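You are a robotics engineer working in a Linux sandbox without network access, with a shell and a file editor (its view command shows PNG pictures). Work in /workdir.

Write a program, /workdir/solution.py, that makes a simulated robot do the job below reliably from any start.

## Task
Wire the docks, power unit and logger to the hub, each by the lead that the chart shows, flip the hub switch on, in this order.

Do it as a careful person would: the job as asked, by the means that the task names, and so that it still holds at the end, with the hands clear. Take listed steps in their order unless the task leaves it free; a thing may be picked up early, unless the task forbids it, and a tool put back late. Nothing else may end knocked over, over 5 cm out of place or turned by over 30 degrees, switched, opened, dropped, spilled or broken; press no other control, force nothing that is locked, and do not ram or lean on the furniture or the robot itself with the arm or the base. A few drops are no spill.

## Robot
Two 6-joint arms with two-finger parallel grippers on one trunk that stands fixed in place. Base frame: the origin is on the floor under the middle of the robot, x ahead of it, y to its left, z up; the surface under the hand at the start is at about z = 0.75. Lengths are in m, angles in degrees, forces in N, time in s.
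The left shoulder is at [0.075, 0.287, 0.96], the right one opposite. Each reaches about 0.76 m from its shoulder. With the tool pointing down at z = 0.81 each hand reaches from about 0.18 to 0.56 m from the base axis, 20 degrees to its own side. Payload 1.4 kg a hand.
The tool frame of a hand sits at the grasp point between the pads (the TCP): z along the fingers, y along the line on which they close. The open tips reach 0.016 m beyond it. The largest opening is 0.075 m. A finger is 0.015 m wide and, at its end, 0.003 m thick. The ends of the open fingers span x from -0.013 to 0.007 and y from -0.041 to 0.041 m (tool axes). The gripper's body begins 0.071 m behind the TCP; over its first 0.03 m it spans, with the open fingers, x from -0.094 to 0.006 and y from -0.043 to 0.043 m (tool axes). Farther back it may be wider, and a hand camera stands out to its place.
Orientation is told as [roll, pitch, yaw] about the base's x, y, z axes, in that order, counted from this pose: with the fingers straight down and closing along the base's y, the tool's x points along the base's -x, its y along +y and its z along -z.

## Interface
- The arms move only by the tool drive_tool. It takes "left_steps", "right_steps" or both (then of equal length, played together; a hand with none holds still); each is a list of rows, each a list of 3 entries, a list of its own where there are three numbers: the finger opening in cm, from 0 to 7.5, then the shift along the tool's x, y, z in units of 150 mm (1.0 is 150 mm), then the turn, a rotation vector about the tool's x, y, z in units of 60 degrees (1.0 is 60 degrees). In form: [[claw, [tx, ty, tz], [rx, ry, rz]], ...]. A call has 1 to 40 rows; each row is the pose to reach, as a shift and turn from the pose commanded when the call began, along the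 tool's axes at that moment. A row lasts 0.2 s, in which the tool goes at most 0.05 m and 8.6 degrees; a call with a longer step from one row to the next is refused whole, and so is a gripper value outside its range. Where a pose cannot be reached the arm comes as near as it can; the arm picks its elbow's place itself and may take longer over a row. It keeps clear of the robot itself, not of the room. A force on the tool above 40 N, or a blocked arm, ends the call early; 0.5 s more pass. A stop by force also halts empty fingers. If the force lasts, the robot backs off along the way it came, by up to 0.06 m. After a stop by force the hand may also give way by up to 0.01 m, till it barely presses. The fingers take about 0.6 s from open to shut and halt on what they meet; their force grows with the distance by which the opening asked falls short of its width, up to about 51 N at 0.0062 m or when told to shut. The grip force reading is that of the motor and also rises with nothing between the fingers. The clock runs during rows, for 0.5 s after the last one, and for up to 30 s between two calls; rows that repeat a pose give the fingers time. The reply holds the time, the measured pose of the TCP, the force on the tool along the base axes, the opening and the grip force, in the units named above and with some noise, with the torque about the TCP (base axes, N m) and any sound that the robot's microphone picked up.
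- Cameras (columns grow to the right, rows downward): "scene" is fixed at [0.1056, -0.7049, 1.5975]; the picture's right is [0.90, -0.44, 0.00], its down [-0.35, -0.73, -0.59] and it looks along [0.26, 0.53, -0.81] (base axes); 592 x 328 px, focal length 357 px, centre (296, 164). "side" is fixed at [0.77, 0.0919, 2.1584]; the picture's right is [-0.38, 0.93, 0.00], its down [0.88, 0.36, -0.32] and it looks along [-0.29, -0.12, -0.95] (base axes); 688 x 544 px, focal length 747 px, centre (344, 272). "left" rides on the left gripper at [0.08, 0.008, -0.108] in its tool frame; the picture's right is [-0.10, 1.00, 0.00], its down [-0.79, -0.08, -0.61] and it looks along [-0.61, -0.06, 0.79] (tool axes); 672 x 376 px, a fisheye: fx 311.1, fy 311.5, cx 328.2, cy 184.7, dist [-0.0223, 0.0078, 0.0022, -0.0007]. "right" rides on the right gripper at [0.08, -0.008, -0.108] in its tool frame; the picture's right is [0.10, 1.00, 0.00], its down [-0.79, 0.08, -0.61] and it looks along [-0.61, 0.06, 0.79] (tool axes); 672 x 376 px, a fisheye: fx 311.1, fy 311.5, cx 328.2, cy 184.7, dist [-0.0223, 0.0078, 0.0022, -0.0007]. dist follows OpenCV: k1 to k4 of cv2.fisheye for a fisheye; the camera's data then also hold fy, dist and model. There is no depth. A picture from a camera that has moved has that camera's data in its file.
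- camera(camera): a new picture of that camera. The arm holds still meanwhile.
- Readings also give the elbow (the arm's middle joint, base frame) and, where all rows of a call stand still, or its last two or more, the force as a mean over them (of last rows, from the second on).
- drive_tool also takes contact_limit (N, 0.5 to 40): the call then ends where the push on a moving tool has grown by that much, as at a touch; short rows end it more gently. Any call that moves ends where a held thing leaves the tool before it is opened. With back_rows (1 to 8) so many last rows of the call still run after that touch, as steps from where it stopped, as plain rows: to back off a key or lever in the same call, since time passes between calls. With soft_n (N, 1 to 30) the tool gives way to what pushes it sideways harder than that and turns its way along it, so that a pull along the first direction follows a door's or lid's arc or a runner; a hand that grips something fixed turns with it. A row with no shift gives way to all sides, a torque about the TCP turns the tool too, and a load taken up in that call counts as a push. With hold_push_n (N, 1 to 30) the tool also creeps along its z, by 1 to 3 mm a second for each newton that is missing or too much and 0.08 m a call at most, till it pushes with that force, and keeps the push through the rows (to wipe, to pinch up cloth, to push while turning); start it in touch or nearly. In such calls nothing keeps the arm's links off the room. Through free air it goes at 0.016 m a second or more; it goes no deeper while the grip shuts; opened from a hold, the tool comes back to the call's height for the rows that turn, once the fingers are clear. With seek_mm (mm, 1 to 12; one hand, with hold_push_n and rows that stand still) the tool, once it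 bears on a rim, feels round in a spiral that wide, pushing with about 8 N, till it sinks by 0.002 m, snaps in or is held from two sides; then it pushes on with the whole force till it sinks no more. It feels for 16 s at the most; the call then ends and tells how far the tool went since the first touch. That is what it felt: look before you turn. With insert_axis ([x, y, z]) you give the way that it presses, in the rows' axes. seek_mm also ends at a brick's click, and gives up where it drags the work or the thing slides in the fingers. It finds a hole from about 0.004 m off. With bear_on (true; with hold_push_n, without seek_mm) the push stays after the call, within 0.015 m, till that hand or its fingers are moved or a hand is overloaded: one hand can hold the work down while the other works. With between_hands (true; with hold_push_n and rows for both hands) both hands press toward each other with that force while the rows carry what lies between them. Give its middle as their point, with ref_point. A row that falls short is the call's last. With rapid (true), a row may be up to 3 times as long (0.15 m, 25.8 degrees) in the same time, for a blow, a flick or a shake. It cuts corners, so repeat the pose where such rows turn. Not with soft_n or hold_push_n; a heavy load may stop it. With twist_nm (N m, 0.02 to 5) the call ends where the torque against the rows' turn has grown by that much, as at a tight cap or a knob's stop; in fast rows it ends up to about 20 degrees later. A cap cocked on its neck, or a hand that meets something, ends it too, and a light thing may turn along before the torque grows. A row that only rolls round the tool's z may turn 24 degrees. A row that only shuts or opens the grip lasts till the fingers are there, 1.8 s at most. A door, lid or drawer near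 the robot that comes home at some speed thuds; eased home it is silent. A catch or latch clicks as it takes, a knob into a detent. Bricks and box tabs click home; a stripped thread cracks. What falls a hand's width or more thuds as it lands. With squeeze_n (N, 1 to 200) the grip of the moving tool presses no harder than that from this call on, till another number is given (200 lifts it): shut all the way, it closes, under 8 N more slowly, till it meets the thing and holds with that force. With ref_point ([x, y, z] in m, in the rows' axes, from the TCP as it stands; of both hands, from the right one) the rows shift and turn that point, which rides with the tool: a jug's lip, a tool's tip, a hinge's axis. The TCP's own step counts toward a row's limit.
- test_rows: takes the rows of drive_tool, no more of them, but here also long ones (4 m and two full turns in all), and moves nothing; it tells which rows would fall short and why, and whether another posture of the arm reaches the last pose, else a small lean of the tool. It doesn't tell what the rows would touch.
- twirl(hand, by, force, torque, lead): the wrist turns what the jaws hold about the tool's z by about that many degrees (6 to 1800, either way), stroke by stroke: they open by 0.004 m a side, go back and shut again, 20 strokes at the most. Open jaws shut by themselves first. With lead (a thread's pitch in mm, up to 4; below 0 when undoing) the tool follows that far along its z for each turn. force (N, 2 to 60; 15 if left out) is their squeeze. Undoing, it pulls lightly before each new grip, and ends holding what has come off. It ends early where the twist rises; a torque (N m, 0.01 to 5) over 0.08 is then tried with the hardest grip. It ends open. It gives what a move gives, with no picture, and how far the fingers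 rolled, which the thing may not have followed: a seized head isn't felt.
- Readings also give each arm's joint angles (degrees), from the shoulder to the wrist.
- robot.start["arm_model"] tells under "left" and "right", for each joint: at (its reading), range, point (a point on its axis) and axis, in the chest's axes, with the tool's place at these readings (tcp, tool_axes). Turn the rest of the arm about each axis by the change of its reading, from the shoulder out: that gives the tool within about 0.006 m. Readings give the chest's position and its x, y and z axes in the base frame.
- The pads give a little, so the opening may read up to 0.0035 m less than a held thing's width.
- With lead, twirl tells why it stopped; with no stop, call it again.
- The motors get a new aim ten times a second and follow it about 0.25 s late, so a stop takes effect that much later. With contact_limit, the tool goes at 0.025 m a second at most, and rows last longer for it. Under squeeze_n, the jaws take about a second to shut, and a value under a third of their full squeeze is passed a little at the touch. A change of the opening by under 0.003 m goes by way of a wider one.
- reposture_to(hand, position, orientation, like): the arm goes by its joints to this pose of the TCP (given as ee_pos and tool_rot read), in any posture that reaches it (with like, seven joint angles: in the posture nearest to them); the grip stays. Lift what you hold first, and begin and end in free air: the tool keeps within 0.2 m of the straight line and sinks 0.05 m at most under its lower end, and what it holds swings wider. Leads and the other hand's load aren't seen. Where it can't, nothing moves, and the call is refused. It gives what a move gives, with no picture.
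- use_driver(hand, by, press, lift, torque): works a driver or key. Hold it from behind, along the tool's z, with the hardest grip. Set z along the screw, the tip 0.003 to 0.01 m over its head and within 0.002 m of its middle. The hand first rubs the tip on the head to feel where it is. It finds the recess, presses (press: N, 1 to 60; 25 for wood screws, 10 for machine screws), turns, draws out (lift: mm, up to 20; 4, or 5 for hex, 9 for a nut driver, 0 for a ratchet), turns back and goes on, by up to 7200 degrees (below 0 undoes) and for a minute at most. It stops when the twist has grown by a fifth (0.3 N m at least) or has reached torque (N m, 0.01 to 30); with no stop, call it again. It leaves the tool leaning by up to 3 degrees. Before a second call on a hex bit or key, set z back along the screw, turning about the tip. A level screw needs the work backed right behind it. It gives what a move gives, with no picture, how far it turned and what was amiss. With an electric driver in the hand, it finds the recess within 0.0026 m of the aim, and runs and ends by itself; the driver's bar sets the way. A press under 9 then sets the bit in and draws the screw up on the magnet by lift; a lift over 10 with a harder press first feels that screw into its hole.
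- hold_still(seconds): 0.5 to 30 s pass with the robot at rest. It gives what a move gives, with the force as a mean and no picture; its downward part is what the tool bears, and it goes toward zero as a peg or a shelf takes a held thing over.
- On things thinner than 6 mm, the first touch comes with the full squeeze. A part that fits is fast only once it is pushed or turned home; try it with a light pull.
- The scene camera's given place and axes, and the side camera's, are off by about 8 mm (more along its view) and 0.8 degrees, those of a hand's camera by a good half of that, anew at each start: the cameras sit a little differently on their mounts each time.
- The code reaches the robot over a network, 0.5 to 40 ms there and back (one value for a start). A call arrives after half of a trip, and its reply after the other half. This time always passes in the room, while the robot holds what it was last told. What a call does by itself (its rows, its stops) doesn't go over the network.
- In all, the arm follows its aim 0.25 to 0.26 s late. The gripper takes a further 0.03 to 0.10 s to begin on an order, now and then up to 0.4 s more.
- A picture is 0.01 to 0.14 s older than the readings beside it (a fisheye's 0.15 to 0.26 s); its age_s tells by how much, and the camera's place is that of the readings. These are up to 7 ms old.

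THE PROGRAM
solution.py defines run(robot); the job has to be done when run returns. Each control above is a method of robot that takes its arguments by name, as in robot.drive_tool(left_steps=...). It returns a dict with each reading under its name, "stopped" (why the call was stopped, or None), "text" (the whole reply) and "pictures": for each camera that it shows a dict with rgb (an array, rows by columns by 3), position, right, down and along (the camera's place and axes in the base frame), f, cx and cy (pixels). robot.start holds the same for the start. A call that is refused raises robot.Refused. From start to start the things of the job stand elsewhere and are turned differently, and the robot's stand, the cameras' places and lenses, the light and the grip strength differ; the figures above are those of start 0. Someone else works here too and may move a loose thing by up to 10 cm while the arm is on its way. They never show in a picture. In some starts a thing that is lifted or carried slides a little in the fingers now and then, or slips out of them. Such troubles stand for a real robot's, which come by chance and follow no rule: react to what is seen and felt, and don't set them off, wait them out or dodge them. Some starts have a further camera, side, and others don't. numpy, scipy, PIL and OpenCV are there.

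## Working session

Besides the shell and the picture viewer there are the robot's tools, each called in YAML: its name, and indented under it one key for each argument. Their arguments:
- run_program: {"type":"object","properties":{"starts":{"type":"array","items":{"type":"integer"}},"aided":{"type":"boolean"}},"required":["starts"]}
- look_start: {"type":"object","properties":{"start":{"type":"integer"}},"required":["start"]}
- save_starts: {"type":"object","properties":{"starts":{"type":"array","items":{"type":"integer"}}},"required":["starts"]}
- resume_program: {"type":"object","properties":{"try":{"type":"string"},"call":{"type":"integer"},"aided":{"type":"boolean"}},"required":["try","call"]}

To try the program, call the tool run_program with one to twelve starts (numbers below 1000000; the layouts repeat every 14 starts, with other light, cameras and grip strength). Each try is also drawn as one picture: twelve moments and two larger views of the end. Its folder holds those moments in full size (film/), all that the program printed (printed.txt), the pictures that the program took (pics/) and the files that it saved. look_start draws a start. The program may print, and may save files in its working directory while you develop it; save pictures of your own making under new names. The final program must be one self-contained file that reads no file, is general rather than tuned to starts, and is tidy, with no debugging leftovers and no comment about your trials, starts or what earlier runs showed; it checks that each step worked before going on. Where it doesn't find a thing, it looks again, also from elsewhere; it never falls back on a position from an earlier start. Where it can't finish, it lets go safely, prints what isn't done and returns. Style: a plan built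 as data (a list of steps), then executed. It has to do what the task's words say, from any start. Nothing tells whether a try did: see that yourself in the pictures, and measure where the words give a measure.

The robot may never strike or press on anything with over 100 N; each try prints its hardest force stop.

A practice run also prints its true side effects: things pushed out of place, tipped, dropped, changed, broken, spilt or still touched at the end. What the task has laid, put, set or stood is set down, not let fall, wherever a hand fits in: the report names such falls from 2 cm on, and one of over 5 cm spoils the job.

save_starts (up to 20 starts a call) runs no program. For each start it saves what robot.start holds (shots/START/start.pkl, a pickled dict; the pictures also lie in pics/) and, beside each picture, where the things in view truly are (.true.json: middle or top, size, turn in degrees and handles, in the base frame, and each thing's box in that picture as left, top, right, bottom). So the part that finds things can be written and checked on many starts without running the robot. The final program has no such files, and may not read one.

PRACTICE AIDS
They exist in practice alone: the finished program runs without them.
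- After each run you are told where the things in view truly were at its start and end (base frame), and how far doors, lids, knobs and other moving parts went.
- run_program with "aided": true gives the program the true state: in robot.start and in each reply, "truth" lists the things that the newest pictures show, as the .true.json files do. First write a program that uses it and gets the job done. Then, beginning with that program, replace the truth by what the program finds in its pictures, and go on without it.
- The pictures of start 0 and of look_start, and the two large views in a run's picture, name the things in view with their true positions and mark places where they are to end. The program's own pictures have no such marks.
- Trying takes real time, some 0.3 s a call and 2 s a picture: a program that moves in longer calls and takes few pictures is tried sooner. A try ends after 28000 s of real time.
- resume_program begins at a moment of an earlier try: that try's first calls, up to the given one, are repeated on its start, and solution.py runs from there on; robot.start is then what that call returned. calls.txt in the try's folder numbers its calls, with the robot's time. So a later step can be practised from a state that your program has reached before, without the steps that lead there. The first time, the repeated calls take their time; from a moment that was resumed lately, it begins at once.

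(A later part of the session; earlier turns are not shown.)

```bash
cd /workdir; cat src/e_arm.py
```

```text
# ---------------------------------------------------------------- the arms

JOINT_LOW = np.array([-148, -88, 2, -88, 20, -118.0])
JOINT_HIGH = np.array([173, 118, 175, 88, 160, 118.0])
STIFFNESS = np.array([80, 80, 80, 11, 10, 10.0])
SHOULDER = {hand: np.array([0.06, 0.3 * SIDE[hand], 0.96]) for hand in HANDS}
UPPER_ARM, FOREARM, WRIST = 0.264, np.array([0.245, 0, 0.06]), 0.074
WRIST_TO_TCP = np.array([0.044, 0, 0.1663])
LINK_MASS = np.array([1.5, 1.0, 0.47, 0.4, 0.75])
LENS = np.array([0.08, 0, -0.108])
PAD = np.array([-0.002, 0, 0.008])
GAZE = np.array([-0.37, 0, 0.93])
FINGERTIP = np.array([0.0056, 0.0016, 0.0124])
TRUNK = np.array([[-0.2, -0.41, 0.795, 0.147, 0.41, 0.845], [-0.04, -0.04, 0, 0.04, 0.04, 2],
                  [0, 0.26, 0.8, 0.1, 0.34, 1], [0, -0.34, 0.8, 0.1, -0.26, 1]])
OPEN = 0.075
MOST_ROWS = 21  # keeps the turn within one call under half a circle
FENCE = 0.56  # the arms keep this near to the hub on either side
NOWHERE = np.array([[9, 9, -9.0]])


def chain(hand, q):
    """The joints' points and axes, and the tool's pose, at the joint angles q."""
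    s, q = SIDE[hand], np.moveaxis(q, -1, 0)
    frame, points, axes = Pose(np.broadcast_to(SHOULDER[hand], q.shape[1:] + (3,))), [], []
    for axis, angle, link in ((-s * Z, q[0], 0.02 * X), (Y, q[1], UPPER_ARM * Z), (Y, q[2] - 90, FOREARM),
                              (Y, q[3], WRIST * X), (s * Z, q[4] - 90, 0 * X), (-s * X, q[5], 0 * X)):
        points.append(frame.p)
        axes.append(frame.R @ axis)
        turn = frame.R @ about(axis, angle)
        frame = Pose(frame.p + turn @ link, turn)
    turn = frame.R @ np.column_stack([-Z, Y, X])
    return np.stack(points, -2), np.stack(axes, -2), Pose(frame.p + turn @ WRIST_TO_TCP, turn)


def joints_for(hand, tool):
    """The joint angles for a tool pose, and the length by which the arm could reach farther."""
    s = SIDE[hand]
    x, y, z = np.moveaxis(tool @ -WRIST_TO_TCP - SHOULDER[hand], -1, 0)
    heading = np.arctan2(y, x)
    R = spin(-heading[..., None] * Z) @ tool.R
    swing, pitch = np.arcsin(np.clip(R[..., 1, 2], -1, 1)), np.arctan2(-R[..., 2, 2], R[..., 0, 2])
    out, up = np.hypot(x, y) - 0.02 - WRIST * np.cos(pitch), z + WRIST * np.sin(pitch)
    a, b, span = UPPER_ARM, norm(FOREARM), np.hypot(out, up)
    elbow = np.arccos(np.clip((span ** 2 - a * a - b * b) / (2 * a * b), -1, 1))
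    upper = np.arctan2(up, out) + np.arctan2(b * np.sin(elbow), a + b * np.cos(elbow))
    fore = upper - elbow - np.arctan2(FOREARM[2], FOREARM[0])
    rolled = spin(-swing[..., None] * Z) @ spin(-pitch[..., None] * Y) @ R
    roll = np.arctan2(rolled[..., 1, 0], -rolled[..., 2, 0])
    q = np.stack([-s * heading, np.pi / 2 - upper, upper - fore, pitch + fore, np.pi / 2 + s * swing, -s * roll], -1)
    return np.degrees(q), a + b - span


def wrist_turn(hand, q):
    """The tool's rotation at the joint angles q. The sign of its quaternion tells a whole turn from none."""
    s, q = SIDE[hand], q.T
    return (Rotation.from_euler("ZY", np.stack([-s * q[0], q[1:4].sum(0) - 90], -1), degrees=True)
            * Rotation.from_euler("ZXY", np.stack([s * (q[4] - 90), -s * q[5], 0 * q[5] + 90], -1), degrees=True))


def gravity_torques(points, axes, tool):
    centres = np.stack([points[..., 1:3, :].mean(-2), points[..., 2:4, :].mean(-2), points[..., 4, :],
                        points[..., 4, :], tool @ [-0.04, 0, -0.11]], -2)
    moments = np.cross(centres[..., None, :, :] - points[..., None, :], -9.81 * Z) * LINK_MASS[:, None]
    return (np.triu(np.ones((6, 5)), -1) * dot(moments, axes[..., None, :])).sum(-1)


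class Calibration:
    """Where a hand truly is on the bench, learned from what its camera sees of the devices.

    The terms: the camera's shift and turn on its mount, each joint's offset, each joint's sag
    for a newton metre, and the shift and turn of the arm's foot.
    """

    SPREAD = np.array([0.004, 0.004, 0.007] + [0.007] * 3 + [0.03] * 6 + [1e-6, 0.001, 0.002, 0.006, 0.006, 1e-6]
                      + [0.07, 0.07, 0.004] + [0.003, 0.003, 0.015])
    SLACK = np.diag([0.0004 ** 2] * 3 + [0.0015 ** 2] * 3)

    def __init__(self, hand, mount):
        self.hand, self.mount = hand, mount
        self.terms = np.zeros(len(self.SPREAD))
        self.covariance = np.diag(self.SPREAD ** 2)
        self.sightings, self.tips = [], (np.zeros((0, len(self.terms))), np.zeros(0))

    def foot(self):
        """The base frame as this arm has it, on the bench."""
        root, turn = SHOULDER[self.hand], spin(self.terms[21:])
        return Pose(root - turn @ root + self.terms[18:21] - WORK_AREA, turn)

    def lens(self):
        """The camera's pose in the tool's frame."""
        return self.mount @ Pose(self.terms[:3], spin(self.terms[3:6]))

    def misreading(self, q):
        return np.degrees(self.terms[6:12] + self.terms[12:18] * gravity_torques(*chain(self.hand, q)))

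    def tool(self, q):
        """The true pose at the joint readings q."""
        return self.foot() @ chain(self.hand, q + self.misreading(q))[2]

    def joints(self, tool):
        """The joint readings at a true pose."""
        q = joints_for(self.hand, self.foot().inv() @ tool)[0]
        return q - self.misreading(q)

    def room(self, tool):
        """Degrees left to the nearest limit of a joint, or of the reach."""
        q, spare = joints_for(self.hand, self.foot().inv() @ tool)
        q = q - np.degrees(self.terms[6:12])
        return np.minimum(np.minimum(q - JOINT_LOW, JOINT_HIGH - q).min(-1), 700 * spare)

    def camera(self, q):
        """The camera's true pose, and how it changes with the terms."""
        points, axes, tool = chain(self.hand, q)
        torques = gravity_torques(points, axes, tool)[..., None, :]
        camera, foot = self.tool(q) @ self.lens(), self.foot()
        points, axes = foot @ points, axes @ foot.R.T
        levers = camera.p[..., None, :] - points
        slope = np.zeros(q.shape + self.terms.shape)
        slope[..., :3, :3] = slope[..., 3:, 3:6] = camera.R
        slope[..., 6:12] = np.concatenate([np.cross(axes, levers), axes], -1).swapaxes(-1, -2)
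        slope[..., 12:18] = slope[..., 6:12] * torques
        slope[..., 18:] = np.eye(6)
        slope[..., :3, 21:] = np.cross(np.eye(3), levers[..., :1, :]).swapaxes(-1, -2)
        return camera, slope

    def learn(self, q, camera, information):
        doubt = np.linalg.inv(0.5 * information + np.eye(6)) + self.SLACK
        self.sightings.append((q, camera, np.linalg.inv(doubt)))
        self.solve()

    def learn_tips(self, pictures, gap):
        """Ties the camera to the fingertips, which stay dark in all its pictures while the rest changes."""
        light, picture = np.exp(np.max([picture.log.mean(-1) for picture in pictures], 0)), pictures[0]
        tips = (FINGERTIP + gap / 2 * Y) * [[1, 1, 1], [1, -1, 1]]
        expected, found = picture.project(tips, self.lens()), []
        for x, y in np.rint(expected).astype(int) - 14:
            patch = cv2.resize(light[y:y + 29, x:x + 29], None, fx=4, fy=4, interpolation=cv2.INTER_CUBIC)
            dark = patch < (np.percentile(patch, 5) + np.percentile(patch[:40], 30)) / 2
            labels = cv2.connectedComponents(dark.astype(np.uint8))[1]
            rows, columns = np.nonzero(labels == np.bincount(labels[dark]).argmax())
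            found.append(np.array([columns[rows < rows.min() + 8].mean(), rows.min()]) / 4 + [x, y] - 0.375)
        miss = (found - expected).ravel()
        note('tips', miss.round(1))  #D
        if np.abs(miss).max() < 10 and np.abs(miss[:2] - miss[2:]).max() < 4:
            moved = (self.lens() @ Pose().nudged(1e-5 * np.eye(6))).inv() @ tips
            slope = np.zeros((4, len(self.terms)))
            slope[:, :6] = (picture.project(moved, Pose()) - expected).reshape(6, 4).T / 1e-5
            self.tips = slope / 0.8, (miss + slope @ self.terms) / 0.8
            self.solve()

    def solve(self):
        tip_slope, tip_places = self.tips
        prior = np.diag(self.SPREAD ** -2.0) + tip_slope.T @ tip_slope
        postures, cameras, weights = zip(*self.sightings)
        postures, cameras, weights = np.array(postures), Pose.join(cameras), np.array(weights)
        for _ in range(3):
            model, slope = self.camera(postures)
            miss = model.minus(cameras)
            surprise = np.einsum("ni,nij,nj->n", miss, weights, miss) * (len(postures) > 4)
            weighted = slope.swapaxes(1, 2) @ weights / (1 + surprise / 30)[:, None, None]
            self.covariance = np.linalg.inv((weighted @ slope).sum(0) + prior)
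            pull = np.einsum("nij,nj->i", weighted, miss) + prior @ self.terms - tip_places @ tip_slope
            self.terms = self.terms - self.covariance @ pull


class Hand:
    """A hand's shape in its tool frame at one opening: fingers, body, motor and camera."""

    END = ((0.007, 0.016, 0.003), (-0.007, 0.016, 0.003), (-0.013, 0.013, 0.003))
    SEEN_END = ((0.002, 0.0155, 0.002), (-0.006, 0.0155, 0.002))
    KINK = ((0.006, -0.01, 0.006), (-0.028, -0.01, 0.005))
    ROOT = ((0.007, -0.058, 0.028), (-0.07, -0.058, 0.02))

    def __init__(self, gap):
        def fingers(profile, spacing):
            return [Solid([[x, s * (gap / 2 + y), z] for x, z, thick in profile for y in (0, thick)], spacing)
                    for s in (1, -1)]

        camera = np.vstack([box_corners(LENS - [0.008, 0.018, 0.026], LENS + [0.02, 0.018, 0.006]),
                            box_corners((-0.012, -0.004, -0.124), (-0.01, 0.004, -0.114))])
        rest = fingers(self.KINK + self.ROOT, 0.025) + [
            Solid(box_corners((-0.097, -0.046, -0.1), (0.008, 0.046, -0.058)), 0.035),
            Solid(box_corners((-0.075, -0.032, -0.2), (-0.012, 0.032, -0.1)), 0.05), Solid(camera, 0.04)]
        self.solids = fingers(self.END + self.KINK, 0.007) + rest
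        self.seen = fingers(self.SEEN_END + self.KINK, 0.01) + rest
        self.points = np.concatenate([solid.points for solid in self.solids])
        self.sides = np.repeat([1, -1, 1, -1, 0, 0, 0], [len(solid.points) for solid in self.solids])[:, None]
        self.balls = np.array([[x, s * y, z, radius] for s in (1, -1) for x, y, z, radius in (
            (-0.004, gap / 2 + 0.002, 0.004, 0.013), (-0.015, gap / 2 + 0.004, -0.022, 0.021),
            (-0.028, gap / 2 + 0.008, -0.048, 0.028), (-0.018, 0.022, -0.08, 0.033), (-0.072, 0.022, -0.08, 0.033))]
            + [[-0.044, 0, -0.125, 0.04], [-0.044, 0, -0.17, 0.042], [0.03, 0, -0.12, 0.02], [0.085, 0, -0.117, 0.028]])

    def distance(self, points):
        return np.min([solid.distance(points) for solid in self.solids], 0)


@lru_cache(None)
def hand_of_millimetres(gap):
    return Hand(gap / 1000)


def hand_shape(gap):
    return hand_of_millimetres(round(1000 * gap))


class Arm:
    """One arm. Poses are true ones on the bench; aim is the commanded pose as the robot reads it."""

    WRIST_BALLS = [11, 14, 15, 16, 17, 18, 19]
    BULKY = ~np.isin(np.arange(22), [0, 1, 2, 5, 6, 7])  # all balls but those of the fingers

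    def __init__(self, rig, hand):
        self.rig, self.hand = rig, hand
        self.aim, self.opening = self.read, min(self.gap, OPEN)
        self.load, self.sag, self.resting, self.failures = None, np.zeros(6), False, []
        self.model = Calibration(hand, self.read.inv() @ Picture(rig.robot.start["pictures"][hand]).given)

    def reading(self, name):
        return self.rig.readings[f"{self.hand}_{name}"]

    @property
    def read(self):
        turn = Rotation.from_euler("xyz", self.reading("tool_rot"), degrees=True).as_matrix()
        return Pose(self.reading("ee_pos"), turn @ DOWN)

    @property
    def gap(self):
        return self.reading("finger_gap")

    @property
    def q(self):
        return joints_for(self.hand, self.read)[0]

    @property
    def aim_q(self):
        return joints_for(self.hand, self.aim)[0]

    @property
    def pose(self):
        return self.model.tool(self.q)

    @property
    def other(self):
        return self.rig.arms[OTHER[self.hand]]

    def winding(self, plugs, grips):
        """360 where the arm, with these grips, has turned a plug once more than its pose tells; else 0."""
        wrist = wrist_turn(self.hand, self.model.joints(plugs @ grips))
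        return 360 * (dot(wrist.as_quat(), (plugs.rotation() * grips.rotation()).as_quat()) < 0)

    def twist(self):
        """The twist of the lead in hand, but for a constant."""
        plug = self.pose @ self.load.pose
        return self.load.twists(plug) + self.winding(plug, self.load.pose.inv())

    def rows(self, reads):
        steps = self.aim.inv() @ reads
        return {self.hand + "_steps": [[100 * self.opening, list(p / 0.15), list(turn / 60)]
                                       for p, turn in zip(steps.p, np.degrees(rotvec(steps.R)))]}

    def drive(self, postures, step=0.04, pressing=False):
        """Goes through these joint postures, each in one row or more; returns what the robot said."""
        rows, last = [], self.aim_q
        for q in np.clip(postures, np.minimum(JOINT_LOW, last), np.maximum(JOINT_HIGH, last)):
            path = chain(self.hand, np.linspace(last, q, 9))[2]
            change = path[1:].minus(path[:-1])
            count = int(8 * max(norm(change[:, :3]).max() / step, np.degrees(norm(change[:, 3:]).max()) / 8)) + 1
            rows += list(np.linspace(last, q, count + 1)[1:])
            last = q
        said, self.resting = "", self.resting and not rows
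        for first in range(0, len(rows), MOST_ROWS):
            reads = chain(self.hand, np.array(rows[first:first + MOST_ROWS]))[2]
            short = re.search(r"\(row (\d+): ([^;]*)", self.rig.call("test_rows", **self.rows(reads))["text"])
            if short:
                if "other arm" not in short[2]:
                    self.failures += [(rows[first + int(short[1]) - 1], 12)] * 2
                raise Obstructed(f"the {self.hand} arm cannot go there: {short[2]}")
            before = self.load and self.twist()
            reply = self.rig.call("drive_tool", **self.rows(reads))
            said += reply["text"]
            self.aim = self.read if reply["stopped"] else reads[-1]
            if self.load:
                self.load.twist = wrapped(self.load.twist + self.twist() - before, 720)
                self.load.follow(self.pose @ self.load.pose)
            if reply["stopped"] and not (pressing and "blocked" in reply["stopped"]):
                raise Trouble(reply["stopped"])
        return said

    def grip(self, opening):
        self.opening = opening
        if self.rig.call("drive_tool", **self.rows(Pose.join([self.aim] * 2)))["stopped"]:
            self.aim = self.read
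        return self.gap

    def balls(self, q):
        """Balls that cover the hand and the arm: their middles and radii."""
        joints, axes, tool = chain(self.hand, q + np.degrees(self.model.terms[6:12]))
        hand, motor = hand_shape(max(self.opening, 0.012)).balls, joints[..., 4, :] + 0.055 * SIDE[self.hand] * axes[..., 4, :]
        links = [motor] + [joints[..., a, :] + share * (joints[..., a + 1, :] - joints[..., a, :])
                           for a, share in ((3, 0), (2, 0.75), (2, 0.5), (2, 0.25), (2, 0), (1, 0.5), (1, 0))]
        middles = np.concatenate([tool @ hand[:, :3], np.stack(links, -2)], -2)
        return self.model.foot() @ middles, np.concatenate([hand[:, 3], np.full(len(links), 0.045)])

    def crowding(self, q, lead=NOWHERE):
        """A cost for nearing the trunk, the fence, the standing leads, a loose lead, and postures that failed."""
        middles, radii = self.balls(q)
        trunk = (box_distance(self.model.foot().inv() @ middles, TRUNK) - radii)[..., :-3].min(-1)
        fence = (np.abs(middles[..., 1]) + radii)[..., :-3].max(-1) - FENCE
        cost = np.minimum(np.maximum(0.032 - trunk, 0) / 0.01, 3) ** 2 + (np.maximum(fence, 0) / 0.01) ** 2
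        for points, margin, weight in ((self.rig.cords, 0.01, 50), (lead, 0.015, 150)):
            cost = cost + weight * np.maximum(margin + radii - ball_distance(middles, points, 0), 0).max(-1)
        return cost + sum(3 * np.exp(-dot(q - failed, q - failed) / width ** 2) for failed, width in self.failures)

    def risk(self, q, alone=False, lead=NOWHERE):
        """A cost for nearing anything; over 10 is a touch."""
        return self.nearness(q, alone) + self.crowding(q, lead)

    def nearness(self, q, alone=False):
        """The part of the risk that comes from the table, the devices and the other arm."""
        middles, radii = self.balls(q)
        gaps = np.minimum(middles[..., 2], box_distance(middles, self.rig.boxes))
        if not alone:
            others, sizes = self.other.balls(self.other.q)
            gaps = np.minimum(gaps, ball_distance(middles, others, sizes + 0.01 * self.BULKY) - 0.01 * self.BULKY)
        return 10 * (np.maximum(0.03 - (gaps - radii).min(-1), 0) / 0.03) ** 3

    def way_out(self):
        """Postures that draw the empty fingers back along their own line, out of any loop of a lead, as far as there is room."""
        backs = np.linspace(0, 0.16, 9)
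        ways = self.model.tool(self.aim_q).backed(backs).shifted(np.outer([0, 0.4, 1], np.maximum(backs - 0.04, 0))[..., None] * Z)
        q = self.model.joints(ways)
        near, crowd = self.nearness(q), self.crowding(q)
        free = (self.model.room(ways) > 2) & (near < max(near[0, 0], 3) + 0.5) & (crowd < crowd[0, 0] + 3)
        away = np.minimum(ball_distance(ways.p, np.vstack([self.rig.cords, self.rig.lead]), 0), 0.11)
        merit = np.where(np.cumprod(free | (backs == 0), 1), away - 0.01 * backs - [[0], [0.005], [0.015]], -1)
        way, end = np.unravel_index(merit.argmax(), merit.shape)
        note(self.hand, 'way out', way, end, mm(away[way, [0, end]]))  #D
        return q[way, 1:end + 1]

    def back_off(self):
        with suppress(Obstructed):
            self.drive(self.way_out(), 0.025)

    def travel(self, tool):
        """Goes to a pose through free air, by the best of many ways."""
        goal, count = self.model.joints(tool), 120
        if not self.load:
            self.back_off()
        for scatter in (1, 1.5, 2):
            start = self.aim_q
            shares = (RANDOM.uniform(0, 0.5, (count, 2)) + [0, 0.5])[..., None]
            detour = RANDOM.normal([-0.015, 0, 0.06], 0.05, (count, 1, 3)) + RANDOM.normal(0, 0.025, (count, 2, 3))
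            vias = self.model.tool(start + shares * (goal - start))
            vias = vias.shifted(detour * np.linspace(0, 1.5 * scatter, count)[:, None, None])
            ways = np.concatenate([np.tile(start, (count, 1, 1)), self.model.joints(vias), np.tile(goal, (count, 1, 1))], 1)
            path = np.linspace(ways[:, :-1], ways[:, 1:], 7, axis=2).reshape(count, -1, 6)
            near, tools = self.nearness(path), self.model.tool(path)
            if self.load:
                near = near + self.load.strain(tools @ self.load.pose)
            risks = near + self.crowding(path, NOWHERE if self.load else self.rig.lead)
            lengths = norm(np.diff(tools.p, axis=1)) + 0.002 * np.abs(np.diff(path, axis=1)).max(-1)
            costs = (lengths * (3 + 10 * risks[:, 1:])).sum(1) + risks.max(1)
            costs[(self.model.room(vias).min(1) < 1) | (near.max(1) > max(10, near[0, [0, -1]].max() + 1))] = np.inf
            best = costs.argmin()
            note(self.hand, 'travel', mm(tool.p), best, round(costs[best], 1), risks[best, [0, -1]].round(1), round(risks[best].max(), 1))  #D
            if np.isfinite(costs[best]):
                with suppress(Obstructed):
                    self.drive([*ways[best, 1:], *self.shaken(goal)[3:]], 0.03 if self.load else 0.04)
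                    self.sag = np.zeros(6)
                    return
        self.failures.append((goal, 20))
        raise Trouble(f"the {self.hand} arm has no free way")

    def viewpoint(self, target, distance, liking, alone):
        """The cost and pose of the best free place to see the target from; liking judges lines of sight."""
        count = 2500
        turns = tool_axes(RANDOM.uniform(-150, 150, count), RANDOM.uniform(-40, 70, count))
        farther, aside = RANDOM.uniform(0, 0.8, count) ** 2, RANDOM.normal(0, 0.12, count)
        gaze = unit(GAZE + aside[:, None] * Y) * distance * (1 + farther[:, None])
        tools = Pose(target - (turns @ (LENS + gaze)[..., None])[..., 0], turns)
        keep = self.model.room(tools) > 4
        if not keep.any():
            return np.inf, None
        tools, other = tools[keep], self.other.pose.inv()
        q, sights = self.model.joints(tools), unit(target - tools @ LENS)
        targets, base = np.tile(target, (len(q), 1)), self.model.foot().inv()
        blocked = hidden(targets, tools @ LENS, self.rig.boxes) | hidden(base @ targets - 0.03 * X, base @ (tools @ LENS), TRUNK)
        for solid in () if alone else hand_shape(self.other.gap).seen:
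            blocked |= solid.hit(other @ target, -sights @ other.R.T) < distance
        costs = (self.risk(q, alone, self.rig.lead) + 5 * blocked + 0.005 * np.abs(q - self.aim_q).max(-1) - liking(sights)
                 + 3 * (farther + aside ** 2)[keep] + 0.3 * np.abs(tools.x[:, 1]))
        return costs.min(), tools[costs.argmin()]

    @staticmethod
    def shaken(q, shake=1.0):
        """Postures that die away round q, so that the joints' friction lets them come to rest there."""
        return [q + shake * size * np.array([1, 1, 1, 2, 2, 2]) for size in (0.5, -0.4, 0.3, -0.2, 0.1, 0)]

    def line(self, end, spacing=0.015):
        start = self.model.tool(self.aim_q)
        change = end.minus(start)
        shares = np.linspace(0, 1, int(norm(change[:3]) / spacing) + 2)[1:, None]
        return list(self.model.joints(start.nudged(shares * change)))

    def slide(self, tool, step=0.02):
        """Goes straight to a pose."""
        return self.drive(self.line(tool, step), 1.1 * step)

    def settle(self, tool, within=0.001, shake=1.0, point=PAD, tries=4):
        """Brings a point of the tool to rest as at this pose, making up for the joints' sag and friction."""
        goal, errors = self.model.joints(tool), []
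        for k in range(tries):
            q = goal + self.sag
            self.drive(self.line(self.model.tool(q)) + self.shaken(q, shake), 0.02)
            errors.append(mm(self.pose @ point - tool @ point))  #D
            if norm(self.pose @ point - tool @ point) < within:
                break
            self.sag = np.clip(self.sag + 0.7 * (goal - self.q), -2.5, 2.5)
        note(self.hand, 'settle', *errors, self.sag.round(2))  #D

    def pressing(self, tool, point, force):
        """The postures to command so that a point of the tool presses with this force."""
        q = self.model.joints(tool)
        points, axes, _ = chain(self.hand, q)
        foot = self.model.foot()
        levers = (tool @ point)[..., None, :] - foot @ points
        return q + np.degrees(np.cross(axes @ foot.R.T, levers) @ force / STIFFNESS)

    def rest(self):
        """Goes out of the way, up in front of its shoulder. If the other hand bars that, it goes first."""
        def go(arm):
            if not arm.resting:
                arm.travel(arm.model.foot() @ Pose([0.29, 0.33 * SIDE[arm.hand], 1.0], tool_axes(0, 5)))
            arm.resting = True

        try:
            go(self)
        except Trouble:
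            if self.other.load:
                raise
            go(self.other)
            go(self)

    def look(self):
        """A picture from the hand's camera, placed on the bench as well as the devices allow."""
        picture = Picture(self.rig.call("camera", camera=self.hand)["pictures"][self.hand])
        q = joints_for(self.hand, picture.given @ self.model.mount.inv())[0]
        guess, slope = self.model.camera(q)
        picture.pose = guess
        for solid in hand_shape(self.gap).seen[:5]:
            picture.cover(solid, self.model.tool(q), ["black"], 0.001)
        for solid in hand_shape(self.other.gap).seen:
            picture.cover(solid, self.other.pose, ["black"], 0.001)
        picture.cover(box_solid(*TRUNK[0]), self.model.foot(), PAINT)
        doubt = slope @ self.model.covariance @ slope.T + 4 * self.model.SLACK
        stage = min((len(self.model.sightings) + 2) // 3, 2)
        starts = guess.nudged(RANDOM.multivariate_normal(np.zeros(6), doubt, 30) * (np.arange(30) > 0)[:, None])
        if stage == 0:
            match_bench(picture, doubt)
            starts = Pose().nudged(RANDOM.normal(size=(60, 6)) * ([0.002] * 3 + [0.025] * 2 + [0.005])) @ picture.pose
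        fits = []
        for picture.pose in starts[:2] if stage == 2 else starts:
            fits.append((*fit_camera(picture, guess, doubt, [10, 7, 5, 4, 3, 2, 2][stage:]), picture.pose))
        agree, share, information, picture.pose = max(fits, key=lambda fit: fit[0])
        picture.quality = agree, round(share, 2)  #D
        picture.guess = guess  #D
        if agree >= (60, 50, 25)[stage] and share > (0.72, 0.62, 0.5)[stage]:
            pull = np.linalg.solve(doubt, picture.pose.minus(guess))
            alone = picture.pose.nudged(np.linalg.solve(information + np.linalg.inv(20 * doubt), pull))
            self.model.learn(q, alone, information)
        else:
            picture.pose = guess
        picture.tool = picture.pose @ self.model.lens().inv()
        for box, colours in zip(self.rig.boxes, self.rig.paints):
            picture.cover(box_solid(*box), Pose(), colours, 0.001)
        return picture


class Rig:
    """The robot with its newest readings, and what is in its way: boxes, standing leads and the loose lead."""

    def __init__(self, robot):
        self.robot, self.readings = robot, dict(robot.start)
        self.arms = {hand: Arm(self, hand) for hand in HANDS}
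        self.boxes, self.paints, self.cords, self.lead = FIXTURES, FIXTURE_PAINT, NOWHERE, NOWHERE
        self.pops = 0  # how many plugs were heard to come out of their sockets

    def call(self, name, **arguments):
        try:
            reply = getattr(self.robot, name)(**arguments)
        except self.robot.Refused as refusal:
            raise Trouble(f"{name} was refused: {refusal}")
        self.readings.update(reply)
        self.pops += sum(sounds.count("pop") for sounds in re.findall("heard:.*", reply["text"]))
        return reply
```

```bash
cd /workdir; cat src/f_plan.py
```

```text
# ---------------------------------------------------------------- choosing grips
# A plug lies flat but goes in upright, and a hand cannot lean that far at the table. So it is
# mostly passed from hand to hand: one holds the front of its body, the other the rear.
# A grip is the tool's pose in the plug's frame.

SLANTS = np.repeat([35, 45, 58, 72, 90, 108, 123, -52, -70, -90, -115], 4)
TURNS = about(Z, np.tile([0, 90, 180, 270], len(SLANTS) // 4)) @ about(Y, -SLANTS)
STATIONS = np.arange(-0.031, 0.004, 0.002)
CENTRE = len(STATIONS) // 2
PAD_OUTLINE = ConvexHull([corner[:2] for corner in Hand.END + Hand.KINK]).equations
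STAND_OFF = 0.06
PLAY = 0.013
SNUG = 0.004
HANDOVER_COST = 2.0
ROUND_PICK_COST = 4.0  # a round plug tends to turn in a grip that was taken on the table
TAUT = 0.26
SURVEY = np.array([[-0.16, y, 0] for y in (0, 0.2, -0.2, 0.36, -0.36)] + [[0.03, y, 0] for y in (0, 0.25, -0.25)])


def grip_gap(plug, grips):
    return np.where(np.abs(grips.y[..., 0]) > 0.75, *plug.size)


def contact(plug, grips):
    """Points on the two sides that face the pads, in the tool's frame, and which of them the pads cover."""
    across, along = np.meshgrid(np.linspace(-0.42, 0.42, 6), np.linspace(-BODY + 0.0005, -0.0005, 25))
    sides = [np.stack([s + 0 * across, across], -1) for s in (0.5, -0.5)]
    wide, thin = (np.concatenate([np.dstack([side[..., ::order] * plug.size, along]).reshape(-1, 3) for side in sides])
                  for order in (1, -1))
    points = grips.inv() @ np.where((np.abs(grips.y[..., 0]) > 0.75)[..., None, None], wide, thin)
    return points, (points[..., ::2] @ PAD_OUTLINE[:, :2].T + PAD_OUTLINE[:, 2]).max(-1) < 0


def weakness(plug, grips):
    """A cost for the pads covering little of the plug, and for bending its lead."""
    covered = contact(plug, grips)[1]
    share = covered.reshape(covered.shape[:-1] + (2, -1)).mean(-1).min(-1)
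    area = share * BODY * np.sqrt(0.009 * (plug.size.sum() - grip_gap(plug, grips)))
    slant = degrees_between(grips.z, Z)
    return np.where(area > 35e-6, (70e-6 / (area + 1e-9)) ** 2 + (np.maximum(60 - slant, 0) / 30) ** 2, np.inf)


def hand_points(tools, gaps):
    shape = hand_shape(0)
    return tools @ (shape.points + shape.sides * Y * np.asarray(gaps)[..., None, None] / 2)


def above_table(tools, openings):
    """The tool poses, lifted as far as needed to keep the fingers out of the table."""
    tips = tools @ (np.array([[x, s, z] for x, z, _ in Hand.END + Hand.KINK for s in (0.5, -0.5)])
                    * np.stack(np.broadcast_arrays(1, np.asarray(openings) + 0.004, 1), -1)[..., None, :])
    return tools.shifted(np.maximum(-tips[..., 2].min(-1), 0)[..., None] * Z)


def clearance(tools, gaps, boxes):
    """The hand's distance from the table and the devices, less what its turn may be off by."""
    points, lever = hand_points(tools, gaps), norm(hand_shape(0).points - PAD)
    above = np.where(lever > 0.04, points[..., 2], 1)
    return (np.minimum(above, box_distance(points, boxes[boxes[:, 5] > 0.01])) - 0.04 * lever).min(-1)


def hands_apart(plug, one, two):
    """The least distance between two hands on one plug, while either comes or goes; two holds many grips."""
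    least = np.inf
    for still, moving in ((one, two), (two, one)):
        shut, other = (float(np.ravel(grip_gap(plug, grip))[0]) - 0.001 for grip in (still, moving))
        for gap, back in ((other, 0), (other + PLAY, 0), (other + PLAY, 0.015), (other + PLAY, 0.04)):
            between = still.inv() @ moving.backed(back)
            for place, a, b in ((between, shut, gap), (between.inv(), gap, shut)):
                points = (place @ hand_shape(b).points).astype(np.float32)
                least = np.minimum(least, (hand_shape(a).distance(points) - 0.05 * norm(points - PAD)).min(-1))
    return least


def squeeze(apart):
    return np.where(apart > 0.0005, (np.maximum(0.004 - apart, 0) / 0.002) ** 2, np.inf)


def cramp(room):
    return np.where(room > 3, (8 / np.maximum(room, 3)) ** 2, np.inf)


class Load:
    """A plug to be put into one of these sockets.

    spot is where it is thought to be on the bench, and pose where it is in the hand that holds it.
    far is the other end of its lead, which is either fast in a socket or trails over the table.
    twist is how far the lead has been twisted since the plug was picked up, and moves how often it was moved since.
    doubt is how unsure pose is, and suspect says that the other hand did not find the plug there.
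    strikes are places at which the plug was sought in vain. A lead that was handled no longer lies straight.
    """

    def __init__(self, rig, colour, plug, sockets):
        self.rig, self.colour, self.plug, self.sockets, self.socket = rig, colour, plug, sockets, sockets[0]
        self.spot, self.pose, self.far, self.fast = SURVEY[0], None, None, False
        self.twist, self.moves, self.doubt, self.suspect = 0.0, 0, 2, False
        self.strikes, self.handled = NOWHERE, False

    @property
    def seats(self):
        """The plug's poses in the socket."""
        return Pose(SOCKETS[self.socket], about(Z, np.arange(0, 360, 15 if self.plug.round else 180)) @ DOWN)

    def strike(self, spot, times):
        self.strikes = np.vstack([self.strikes] + [spot] * times)

    def may_lie_at(self, spots):
        near = not self.fast or norm(spots - self.far) < CORD + 0.04
        return (near & (np.abs(spots[..., 0] + 0.06) < 0.27) & (np.abs(spots[..., 1]) < FENCE)
                & (box_distance(spots, self.rig.boxes[self.rig.boxes[:, 5] > 0.01]) > 0.002)
                & ((norm(spots[..., None, :2] - self.strikes[:, :2]) < 0.015).sum(-1) < 3))

    def follow(self, pose):
        """Notes where the plug is now, and the likely course of its lead."""
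        rear, self.spot = pose @ CORD_END, pose.p * [1, 1, 0]
        if not self.fast:
            away = (-pose.z if self.far is None else self.far - rear) * [1, 1, 0]
            self.far = rear * [1, 1, 0] + unit(away) * min(norm(away), np.sqrt(max(TAUT ** 2 - rear[2] ** 2, 1e-4)))
        self.rig.lead = slack_lead(rear, -pose.z, self.far, Z if self.fast else unit((rear - self.far) * [1, 1, 0]))[3:]

    def strain(self, poses):
        """A cost for the plug nearing anything, and for its lead getting taut or being dragged."""
        middles = poses @ MIDDLE
        near = 0.04 - np.minimum(middles[..., 2], box_distance(middles, self.rig.boxes))
        span = norm(poses @ (CORD_END - 0.025 * Z) - self.far - 0.025 * Z) + 0.05
        pull = np.maximum(span - CORD + 0.04, 0)
        return 10 * (np.maximum(near, 0) / 0.025) ** 3 + (10 * (pull / 0.04) ** 2 if self.fast else 4 * pull)

    def twists(self, poses):
        """The lead's twist with the plug at these poses, but for a constant and for whole turns of the arm."""
        along = unit((poses.p - self.far) * [1, 1, 0])
        untwisted = shortest_turn(along, poses.z) * shortest_turn(Z, along)
        rest = (untwisted.inv() * poses.rotation()).as_quat()
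        return np.degrees(2 * np.arctan2(rest[..., 2], rest[..., 3]))

    def kink(self, twist):
        """A cost for twist, which makes the lead throw loops."""
        return np.minimum((twist / 120) ** 4, 15) * (1 if self.fast else 0.25)


class Planner:
    """Finds the cheapest chain of grips from where a plug is to its socket.

    The grips stand in a table with a row for each turn and a column for each station along the plug.
    places are poses of the plug in free air, at which it may pass from hand to hand.
    """

    def __init__(self, rig):
        self.rig, self.blocks = rig, {}
        self.places = Pose(RANDOM.uniform([-0.2, -0.15, 0.09], [-0.05, 0.22, 0.22], (5000, 3)),
                           Rotation.random(5000, random_state=RANDOM).as_matrix())
        self.grips = Pose(STATIONS[:, None] * Z - (TURNS @ PAD)[:, None], TURNS[:, None])
        self.reach = {hand: [self.reach_with(arm, grip) for grip in self.grips[:, CENTRE]] for hand, arm in rig.arms.items()}

    def reach_with(self, arm, grip):
        """For each of the places: the cost of holding the plug there with this grip, and the arm's winding."""
        return self.hold_cost(arm, self.places @ grip), arm.winding(self.places, grip)

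    @staticmethod
    def hold_cost(arm, tools):
        """The cost of a hand being at these poses, and of backing away from them."""
        cost = cramp(np.minimum(arm.model.room(tools), arm.model.room(tools.backed(STAND_OFF))))
        fine = np.isfinite(cost)
        for back in (0, STAND_OFF) if fine.any() else ():
            cost[fine] += 0.5 * arm.risk(arm.model.joints(tools[fine].backed(back)), alone=True)
        return cost

    def picks(self, arm, load, pose, pictures):
        """Ways to pick the plug up: cost, row and column of the grip, tool pose, the plug's width and the play."""
        plug, count = load.plug, 12000
        rows, columns = RANDOM.choice(np.flatnonzero(np.abs(SLANTS) > 50), count), RANDOM.integers(len(STATIONS), size=count)
        level = Pose.from_axes(pose.p, np.cross(Z, pose.z) * np.sign(np.cross(Z, pose.z) @ pose.x + 1e-9), pose.z)
        roll = np.degrees(np.arctan2(level.x @ pose.y, level.x @ pose.x))
        rough = RANDOM.random((2, count)) < 0.4
        rolls = wrapped(roll, 90) * (1 if plug.round else RANDOM.random(count) ** 0.3)
        slips = rough[0] * RANDOM.normal(0, 14, count)
        skews = rough[1] * RANDOM.normal(0, 25, count)
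        tools = pose.turned(about(Z, skews) @ about(pose.z, rolls + slips), MIDDLE) @ self.grips[rows, columns]
        costs = (slips / 40 if plug.round else (rolls + slips) / 16) ** 2 + (skews / 18) ** 2 + cramp(arm.model.room(tools))
        keep = np.flatnonzero(np.isfinite(costs) & (tools.z[:, 2] < -0.4) & (np.abs(tools.y[:, 2]) < 0.6))[:2500]
        if not len(keep):
            return None
        rows, columns, costs, tools = rows[keep], columns[keep], costs[keep], tools[keep]
        points, covered = contact(plug, pose.inv() @ tools)
        widths, plays = 2 * (np.abs(points[..., 1]) * covered).max(1), RANDOM.choice([0.007, 0.01, 0.015], len(keep))
        coming = above_table(tools, widths + plays)
        costs = (costs + (0.015 - plays) / 0.008 + weakness(plug, pose.inv() @ above_table(tools, widths + SNUG))
                 + self.hold_cost_near(arm, coming, widths + plays, self.rig.lead))
        landing = np.array([[x, s, 0.013] for x in (-0.012, -0.003, 0.006) for s in (-0.5, -0.38, 0.38, 0.5)])
        spots = coming @ (landing * np.stack([1 + 0 * plays, widths + plays + 0.005, 1 + 0 * plays], -1)[:, None])
        others = [[picture.sample(picture.project(spots), picture.likeness(colour)) for picture in pictures]
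                  for colour in DOCK_Y if colour != load.colour]
        return costs + np.min(others, 1).max(0).sum(-1), rows, columns, tools, widths, plays

    def hold_cost_near(self, arm, tools, gaps, lead=NOWHERE):
        """As hold_cost, for a hand that works close to the table or the devices."""
        cost = cramp(np.minimum(arm.model.room(tools), arm.model.room(tools.backed(STAND_OFF))))
        fine = np.isfinite(cost)
        if fine.any():
            tools, gaps = tools[fine], np.broadcast_to(gaps, cost.shape)[fine]
            room = np.minimum(clearance(tools, gaps, self.rig.boxes), clearance(tools.backed(0.02), gaps, self.rig.boxes))
            cost[fine] += (np.where(room > -0.001, (np.maximum(0.005 - room, 0) / 0.003) ** 2, np.inf)
                           + arm.crowding(arm.model.joints(tools), lead)
                           + 0.3 * arm.risk(arm.model.joints(tools.backed(STAND_OFF)), True, lead))
        return cost

    def seating(self, arm, plug, seat, grips):
        """For each grip, the cost of pressing the plug home at this seat."""
        slants = np.degrees(np.arctan2(grips.x[..., 2], grips.z[..., 2]))
        costs, usable = np.full(slants.shape, np.inf), (slants > 20) & (slants < 71)
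        if usable.any():
            tools = seat @ grips[usable]
            give = np.abs(arm.pressing(tools, PAD, -14 * Z) - arm.model.joints(tools)).max(-1)
            costs[usable] = (self.hold_cost_near(arm, tools, grip_gap(plug, grips[usable]) + 0.009)
                             + cramp(arm.model.room(tools.shifted(0.04 * Z))) + (np.maximum(give - 6, 0) / 2.5) ** 2)
        return costs

    def block(self, plug, grips, one, two):
        """The cost of nearness between the hands, for all stations of two rows of grips."""
        key = plug.name, one, two
        if key not in self.blocks or len(TURNS) in key:
            count = len(STATIONS)
            shifts = np.arange(1 - count, count)
            apart, far = np.zeros(len(shifts)), np.abs(shifts) > 3
            apart[far] = hands_apart(plug, grips[one, 0], grips[two, 0].shifted(0.002 * shifts[far, None] * Z))
            self.blocks[key] = squeeze(apart)[np.arange(count) - np.arange(count)[:, None] + count - 1]
        return self.blocks[key]

    def meeting(self, giver, load, grips, rough, detour):
        """The best pose of the plug for passing it between these two grips, and its cost."""
        twists = RANDOM.normal(size=(8, 30, 6)) * ([0.02] * 3 + [0.15] * 3)
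        places = Pose.join([self.places[np.argsort(rough)[:30]].nudged(twists * np.linspace(0, 1, 8)[:, None, None])])
        costs, balls = detour(places), []
        for arm, grip in zip((giver, giver.other), grips):
            costs = costs + self.hold_cost(arm, places @ grip)
            balls.append([arm.balls(arm.model.joints(places @ grip.backed(back))) for back in (0, STAND_OFF)])
        for one, two in ((0, 0), (0, 1), (1, 0)):
            for (middles, radii), others in ((balls[0][one], balls[1][two]), (balls[1][two], balls[0][one])):
                gap = (ball_distance(middles[:, Arm.WRIST_BALLS], *others) - radii[Arm.WRIST_BALLS]).min(-1)
                costs = costs + 3 * (np.maximum(0.035 - gap, 0) / 0.03) ** 3
        return costs.min(), places[costs.argmin()]

    def plan(self, load, pose, holder=None, pictures=()):
        """The next move for a plug at this pose, lying or held, or None: a dict with the arm and what it needs.

        The table of grips gets a row for the present grip. Then all its rows are listed a second time,
        for the same grips with one more whole turn in the lead.
        """
        plug, arms, size = load.plug, self.rig.arms, len(TURNS) + 1
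        held = load.pose.inv() if holder else self.grips[0, CENTRE]
        extra = held.shifted((STATIONS - STATIONS[CENTRE])[:, None] * Z)
        grips = Pose(np.concatenate([self.grips.p, extra.p[None]]), np.concatenate([self.grips.R, extra.R[None]]))
        weak = weakness(plug, grips)
        weak[-1] = np.where((np.arange(len(STATIONS)) == CENTRE) & bool(holder), min(weak[-1, CENTRE], 4), np.inf)
        weak = np.vstack([weak, weak])
        offset = load.twist - load.twists(pose) - (holder.winding(pose, held) if holder else 0)

        def twists(poses, winding):
            twist = np.abs(wrapped(offset + load.twists(poses) + winding, 720))
            return np.concatenate([twist, 360 - twist])

        def detour(places):
            turns = places.angle_to(pose) + np.min([places.angle_to(seat) for seat in load.seats], 0)
            return (load.strain(places) + 0.5 * load.kink(wrapped(offset + load.twists(places))) + (turns / 200) ** 2
                    + 4 * norm(places.p - pose.p) + 2 * norm(places.p - load.seats.p[0]))

        starts, reach, seatings = {}, {}, {}
        for hand, arm in arms.items():
            costs, windings = np.swapaxes(self.reach[hand] + [self.reach_with(arm, held)], 0, 1)
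            reach[hand] = np.where(twists(self.places, windings) < 180, np.vstack([costs, costs]), np.inf)
            seatings[hand] = weak + [np.tile(self.seating(arm, plug, seat, grips), (2, 1))
                                     + load.kink(twists(seat, arm.winding(seat, grips[:, CENTRE])))[:, None] for seat in load.seats]
            if arm is holder:
                starts[hand] = weak[-1, [CENTRE]], [size - 1], [CENTRE]
            elif not holder and (picks := self.picks(arm, load, pose, pictures)):
                costs, rows, columns, tools = picks[:4]
                taken = tools @ grips[rows, columns].inv()
                wound = twists(taken, arm.winding(taken, grips[rows, columns]))[:len(rows)] > 180
                starts[hand] = costs, rows + size * wound, *picks[2:]
        detours = detour(self.places)
        meets = {"left": np.array([(row + detours + reach["right"]).min(1) for row in reach["left"]])}
        meets["right"] = meets["left"].T
        covered = contact(plug, grips)[1].reshape(size, len(STATIONS), 2, 25, 6).any((2, 4))
        ahead = covered.argmax(-1)[:, :, None, None] > 24 - covered[..., ::-1].argmax(-1)
        ahead[-1] = True
        near = np.tile(np.where(ahead | ahead.transpose(2, 3, 0, 1), np.float32(0), np.float32(np.inf)), (2, 1, 2, 1))
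        blocked, met = set(), {}
        for _ in range(400):
            to_go = [{hand: seatings[hand].min(0) for hand in HANDS}]
            for _ in range(2):
                to_go.append({hand: ((near + (to_go[-1][OTHER[hand]] + weak).astype(np.float32)).min(3)
                                     + meets[hand][:, None]).min(2) + HANDOVER_COST for hand in HANDS})
            totals = {(passes, hand): start[0] + to_go[passes][hand][start[1], start[2]]
                      + ROUND_PICK_COST * (plug.round and not holder and not passes)
                      for passes in range(3) for hand, start in starts.items()}
            if not totals or min(total.min() for total in totals.values()) > 40:
                break
            passes, first = min(totals, key=lambda key: totals[key].min())
            choice, known, chain = totals[passes, first].argmin(), len(blocked) + len(met), []
            hand, row, column = first, starts[first][1][choice], starts[first][2][choice]
            for left in range(passes - 1, -1, -1):
                onward = to_go[left][OTHER[hand]] + weak + meets[hand][row][:, None]
                next_row, next_column = np.unravel_index((near[row, column] + onward).argmin(), weak.shape)
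                one, two, key = row % size, next_row % size, (row, next_row)[::SIDE[hand]]
                if (one, two) not in blocked:
                    blocked |= {(one, two), (two, one)}
                    block = self.block(plug, grips, one, two)
                    near[one::size, :, two::size], near[two::size, :, one::size] = block[:, None], block.T[:, None]
                elif key not in met:
                    meets["left"][key], met[key] = self.meeting(
                        arms[hand], load, (grips[one, column], grips[two, next_column]),
                        detours + reach[hand][row] + reach[OTHER[hand]][next_row], detour)
                chain.append({"place": met.get(key), "grips": grips[two], "station": next_column, "onward": onward[next_row]})
                chain[-1]['say'] = (hand, (np.r_[SLANTS, 0][one], one % 4, mm(STATIONS[column])), (np.r_[SLANTS, 0][two], two % 4, mm(STATIONS[next_column])), near[row, column][next_row, next_column].round(1), meets[hand][row, next_row].round(1), weak[next_row, next_column].round(1))  #D
                hand, row, column = OTHER[hand], next_row, next_column
            if len(blocked) + len(met) == known:
                move = {"arm": arms[first], "passes": chain, "seat": load.seats[seatings[hand][:, row, column].argmin()]}
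                move.update(zip(("tool", "width", "play"), (values[choice] for values in starts[first][3:])))
                note('plan', first, passes, round(totals[passes, first].min(), 1), 'start', round(starts[first][0][choice], 1), 'seat', round(seatings[hand][:, row, column].min(), 1), 'twist', round(load.twist), round(twists(move["seat"], arms[hand].winding(move["seat"], grips[:, CENTRE]))[row]), len(blocked) // 2, len(met), *[str(c['say']) for c in chain])  #D
                return move
        note('no plan', len(blocked) // 2, len(met), {k: round(v.min(), 1) for k, v in totals.items()})  #D
        return None
```

```bash
cd /workdir; cat src/a_geom.py
```

```text
import re
from contextlib import suppress
from functools import lru_cache

import cv2
import numpy as np
from scipy.ndimage import maximum_filter, uniform_filter
from scipy.spatial import ConvexHull
from scipy.spatial.transform import Rotation

X, Y, Z = np.eye(3)
HANDS = ("left", "right")
SIDE = {"left": 1, "right": -1}
OTHER = {"left": "right", "right": "left"}
RANDOM = np.random.default_rng(0)


class Trouble(Exception):
    """A step did not work."""


class Lost(Trouble):
    """A plug was not found."""


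class Obstructed(Trouble):
    """The robot would be in its own way, so the move was not made."""


# ---------------------------------------------------------------- geometry

def norm(v):
    return np.sqrt(np.einsum("...i,...i", v, v))


def dot(a, b):
    return np.einsum("...i,...i", a, b)


def unit(v):
    v = np.asarray(v, float)
    return v / np.maximum(norm(v), 1e-12)[..., None]


def spin(vector):
    """The rotation matrix of one rotation vector, or of many."""
    vector = np.asarray(vector, float)
    if vector.ndim == 1:
        return cv2.Rodrigues(vector)[0]
    return Rotation.from_rotvec(vector.reshape(-1, 3)).as_matrix().reshape(vector.shape + (3,))


def about(axis, degrees):
    return spin(np.radians(degrees)[..., None] * axis)


def rotvec(matrix):
    return Rotation.from_matrix(matrix).as_rotvec()


def shortest_turn(a, b):
    """The rotations that take the unit vectors a to b."""
    return Rotation.from_quat(np.concatenate([np.cross(a, b), 1 + 1e-9 + dot(a, b)[..., None]], -1))


def wrapped(degrees, whole=360):
    return (degrees + whole / 2) % whole - whole / 2


def degrees_between(a, b):
    return np.degrees(np.arccos(np.clip(dot(unit(a), unit(b)), -1, 1)))


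class Pose:
    """A rigid placement, or a list of them: origin p, and the axes as the columns of R."""

    def __init__(self, p=(0, 0, 0), R=np.eye(3)):
        p, R = np.asarray(p, float), np.asarray(R, float)
        shape = np.broadcast_shapes(p.shape[:-1], R.shape[:-2])
        self.p, self.R = np.broadcast_to(p, shape + (3,)), np.broadcast_to(R, shape + (3, 3))
        self.x, self.y, self.z = (self.R[..., k] for k in range(3))

    @staticmethod
    def from_axes(p, x, z):
        z = unit(z)
        x = unit(x - dot(x, z)[..., None] * z)
        return Pose(p, np.stack([x, np.cross(z, x), z], -1))

    @staticmethod
    def join(poses):
        return Pose(np.concatenate([a.p.reshape(-1, 3) for a in poses]),
                    np.concatenate([a.R.reshape(-1, 3, 3) for a in poses]))

    def __getitem__(self, index):
        return Pose(self.p[index], self.R[index])

    def __len__(self):
        return len(self.p)

    def __matmul__(self, other):
        if isinstance(other, Pose):
            return Pose(self.p + (self.R @ other.p[..., None])[..., 0], self.R @ other.R)
        other = np.asarray(other, float)
        return other @ self.R.swapaxes(-1, -2) + (self.p if other.ndim == 1 else self.p[..., None, :])

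    def rotation(self):
        return Rotation.from_matrix(np.array(self.R))

    def inv(self):
        back = self.R.swapaxes(-1, -2)
        return Pose(-(back @ self.p[..., None])[..., 0], back)

    def shifted(self, offset):
        return Pose(self.p + offset, self.R)

    def backed(self, distance):
        return self.shifted(-np.asarray(distance)[..., None] * self.z)

    def turned(self, turn, point):
        """Turned about one of its own points; the turn is in the outer axes."""
        return Pose(self @ point - turn @ self.R @ point, turn @ self.R)

    def angle_to(self, other):
        return np.degrees(np.arccos(np.clip(((self.R * other.R).sum((-1, -2)) - 1) / 2, -1, 1)))

    def nudged(self, twist):
        return Pose(self.p + twist[..., :3], spin(twist[..., 3:]) @ self.R)

    def minus(self, other):
        return np.concatenate([self.p - other.p, rotvec(self.R @ other.R.swapaxes(-1, -2))], -1)


def anneal(score, doubt, rounds=12, count=300, first=None):
    """The vector near zero, by the covariance doubt, with the best score; and that score.

    score takes many vectors, and how far the search has come, from 0 to 1.
    """
    prior, spread = np.linalg.inv(doubt), doubt
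    middle = top = np.zeros(len(doubt))
    for k in range(rounds):
        tries = RANDOM.multivariate_normal(middle, spread, count if k else first or count, check_valid="ignore")
        tries[:2] = middle, top
        scores = score(tries, k / (rounds - 1)) - 0.5 * dot(tries @ prior, tries)
        best = tries[np.argsort(-scores)[:count // 7]]
        top = best[0]
        best = best[np.sort(np.argsort(dot((best - top) @ prior, best - top))[:count // 10])]
        weights = np.linspace(1, 0.1, len(best))
        middle = weights @ best / weights.sum()
        spread = 0.2 * spread * (k > 0 or not first) + (weights * (best - top).T) @ (best - top) / weights.sum()
    return top, float(scores.max())


DOWN = np.diag([-1.0, 1.0, -1.0])


def tool_axes(yaw, lean):
    """Fingers down, then leaned to point toward the heading yaw."""
    return about(Z, yaw) @ about(Y, -lean) @ DOWN


def box_corners(low, high):
    return np.array([[x, y, z] for x in (low[0], high[0]) for y in (low[1], high[1])
                     for z in (low[2], high[2])], float)


class Solid:
    """A convex body: its faces as planes, and points along its edges."""

    def __init__(self, corners, spacing=0.02):
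        hull = ConvexHull(corners)
        self.planes = np.unique(hull.equations.round(6), axis=0)
        ends = {tuple(sorted(face[[k, k - 1]])) for face in hull.simplices for k in range(3)}
        runs = [np.linspace(a, b, int(norm(a - b) / spacing) + 2) for a, b in hull.points[list(ends)]]
        self.points = np.unique(np.concatenate(runs).round(5), axis=0)

    def distance(self, points):
        planes = self.planes.astype(points.dtype)
        return (planes[:, :3] @ points.reshape(-1, 3).T + planes[:, 3:]).max(0).reshape(points.shape[:-1])

    def hit(self, origin, rays, margin=0.0):
        """How far each ray runs before it enters the body."""
        slope = rays @ self.planes[:, :3].T.astype(rays.dtype) + 1e-9
        reach = (margin - self.planes[:, :3] @ origin - self.planes[:, 3]).astype(rays.dtype) / slope
        enter, leave = np.where(slope < 0, reach, -9).max(-1), np.where(slope > 0, reach, 9).min(-1)
        return np.where((leave > enter) & (enter > 0), enter, 9)


@lru_cache(None)
def box_solid(*box):
    return Solid(box_corners(box[:3], box[3:]))


def box_distance(points, boxes):
    """From each point to the nearest of these upright boxes, each given by two corners."""
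    flat = points.reshape(-1, 3).T.astype(np.float32, order="C")
    nearest = np.full(flat.shape[1], 9, np.float32)
    for box in boxes.astype(np.float32)[..., None]:
        out = np.maximum(box[:3] - flat, flat - box[3:])
        np.minimum(nearest, np.sqrt((np.maximum(out, 0) ** 2).sum(0)) + np.minimum(out.max(0), 0), out=nearest)
    return nearest.reshape(points.shape[:-1])


def ball_distance(points, middles, radii):
    """From each point to the nearest of these balls."""
    squares = dot(points, points)[..., None] - 2 * points @ middles.swapaxes(-1, -2) + dot(middles, middles)[..., None, :]
    return (np.sqrt(np.maximum(squares, 0)) - radii).min(-1)
```

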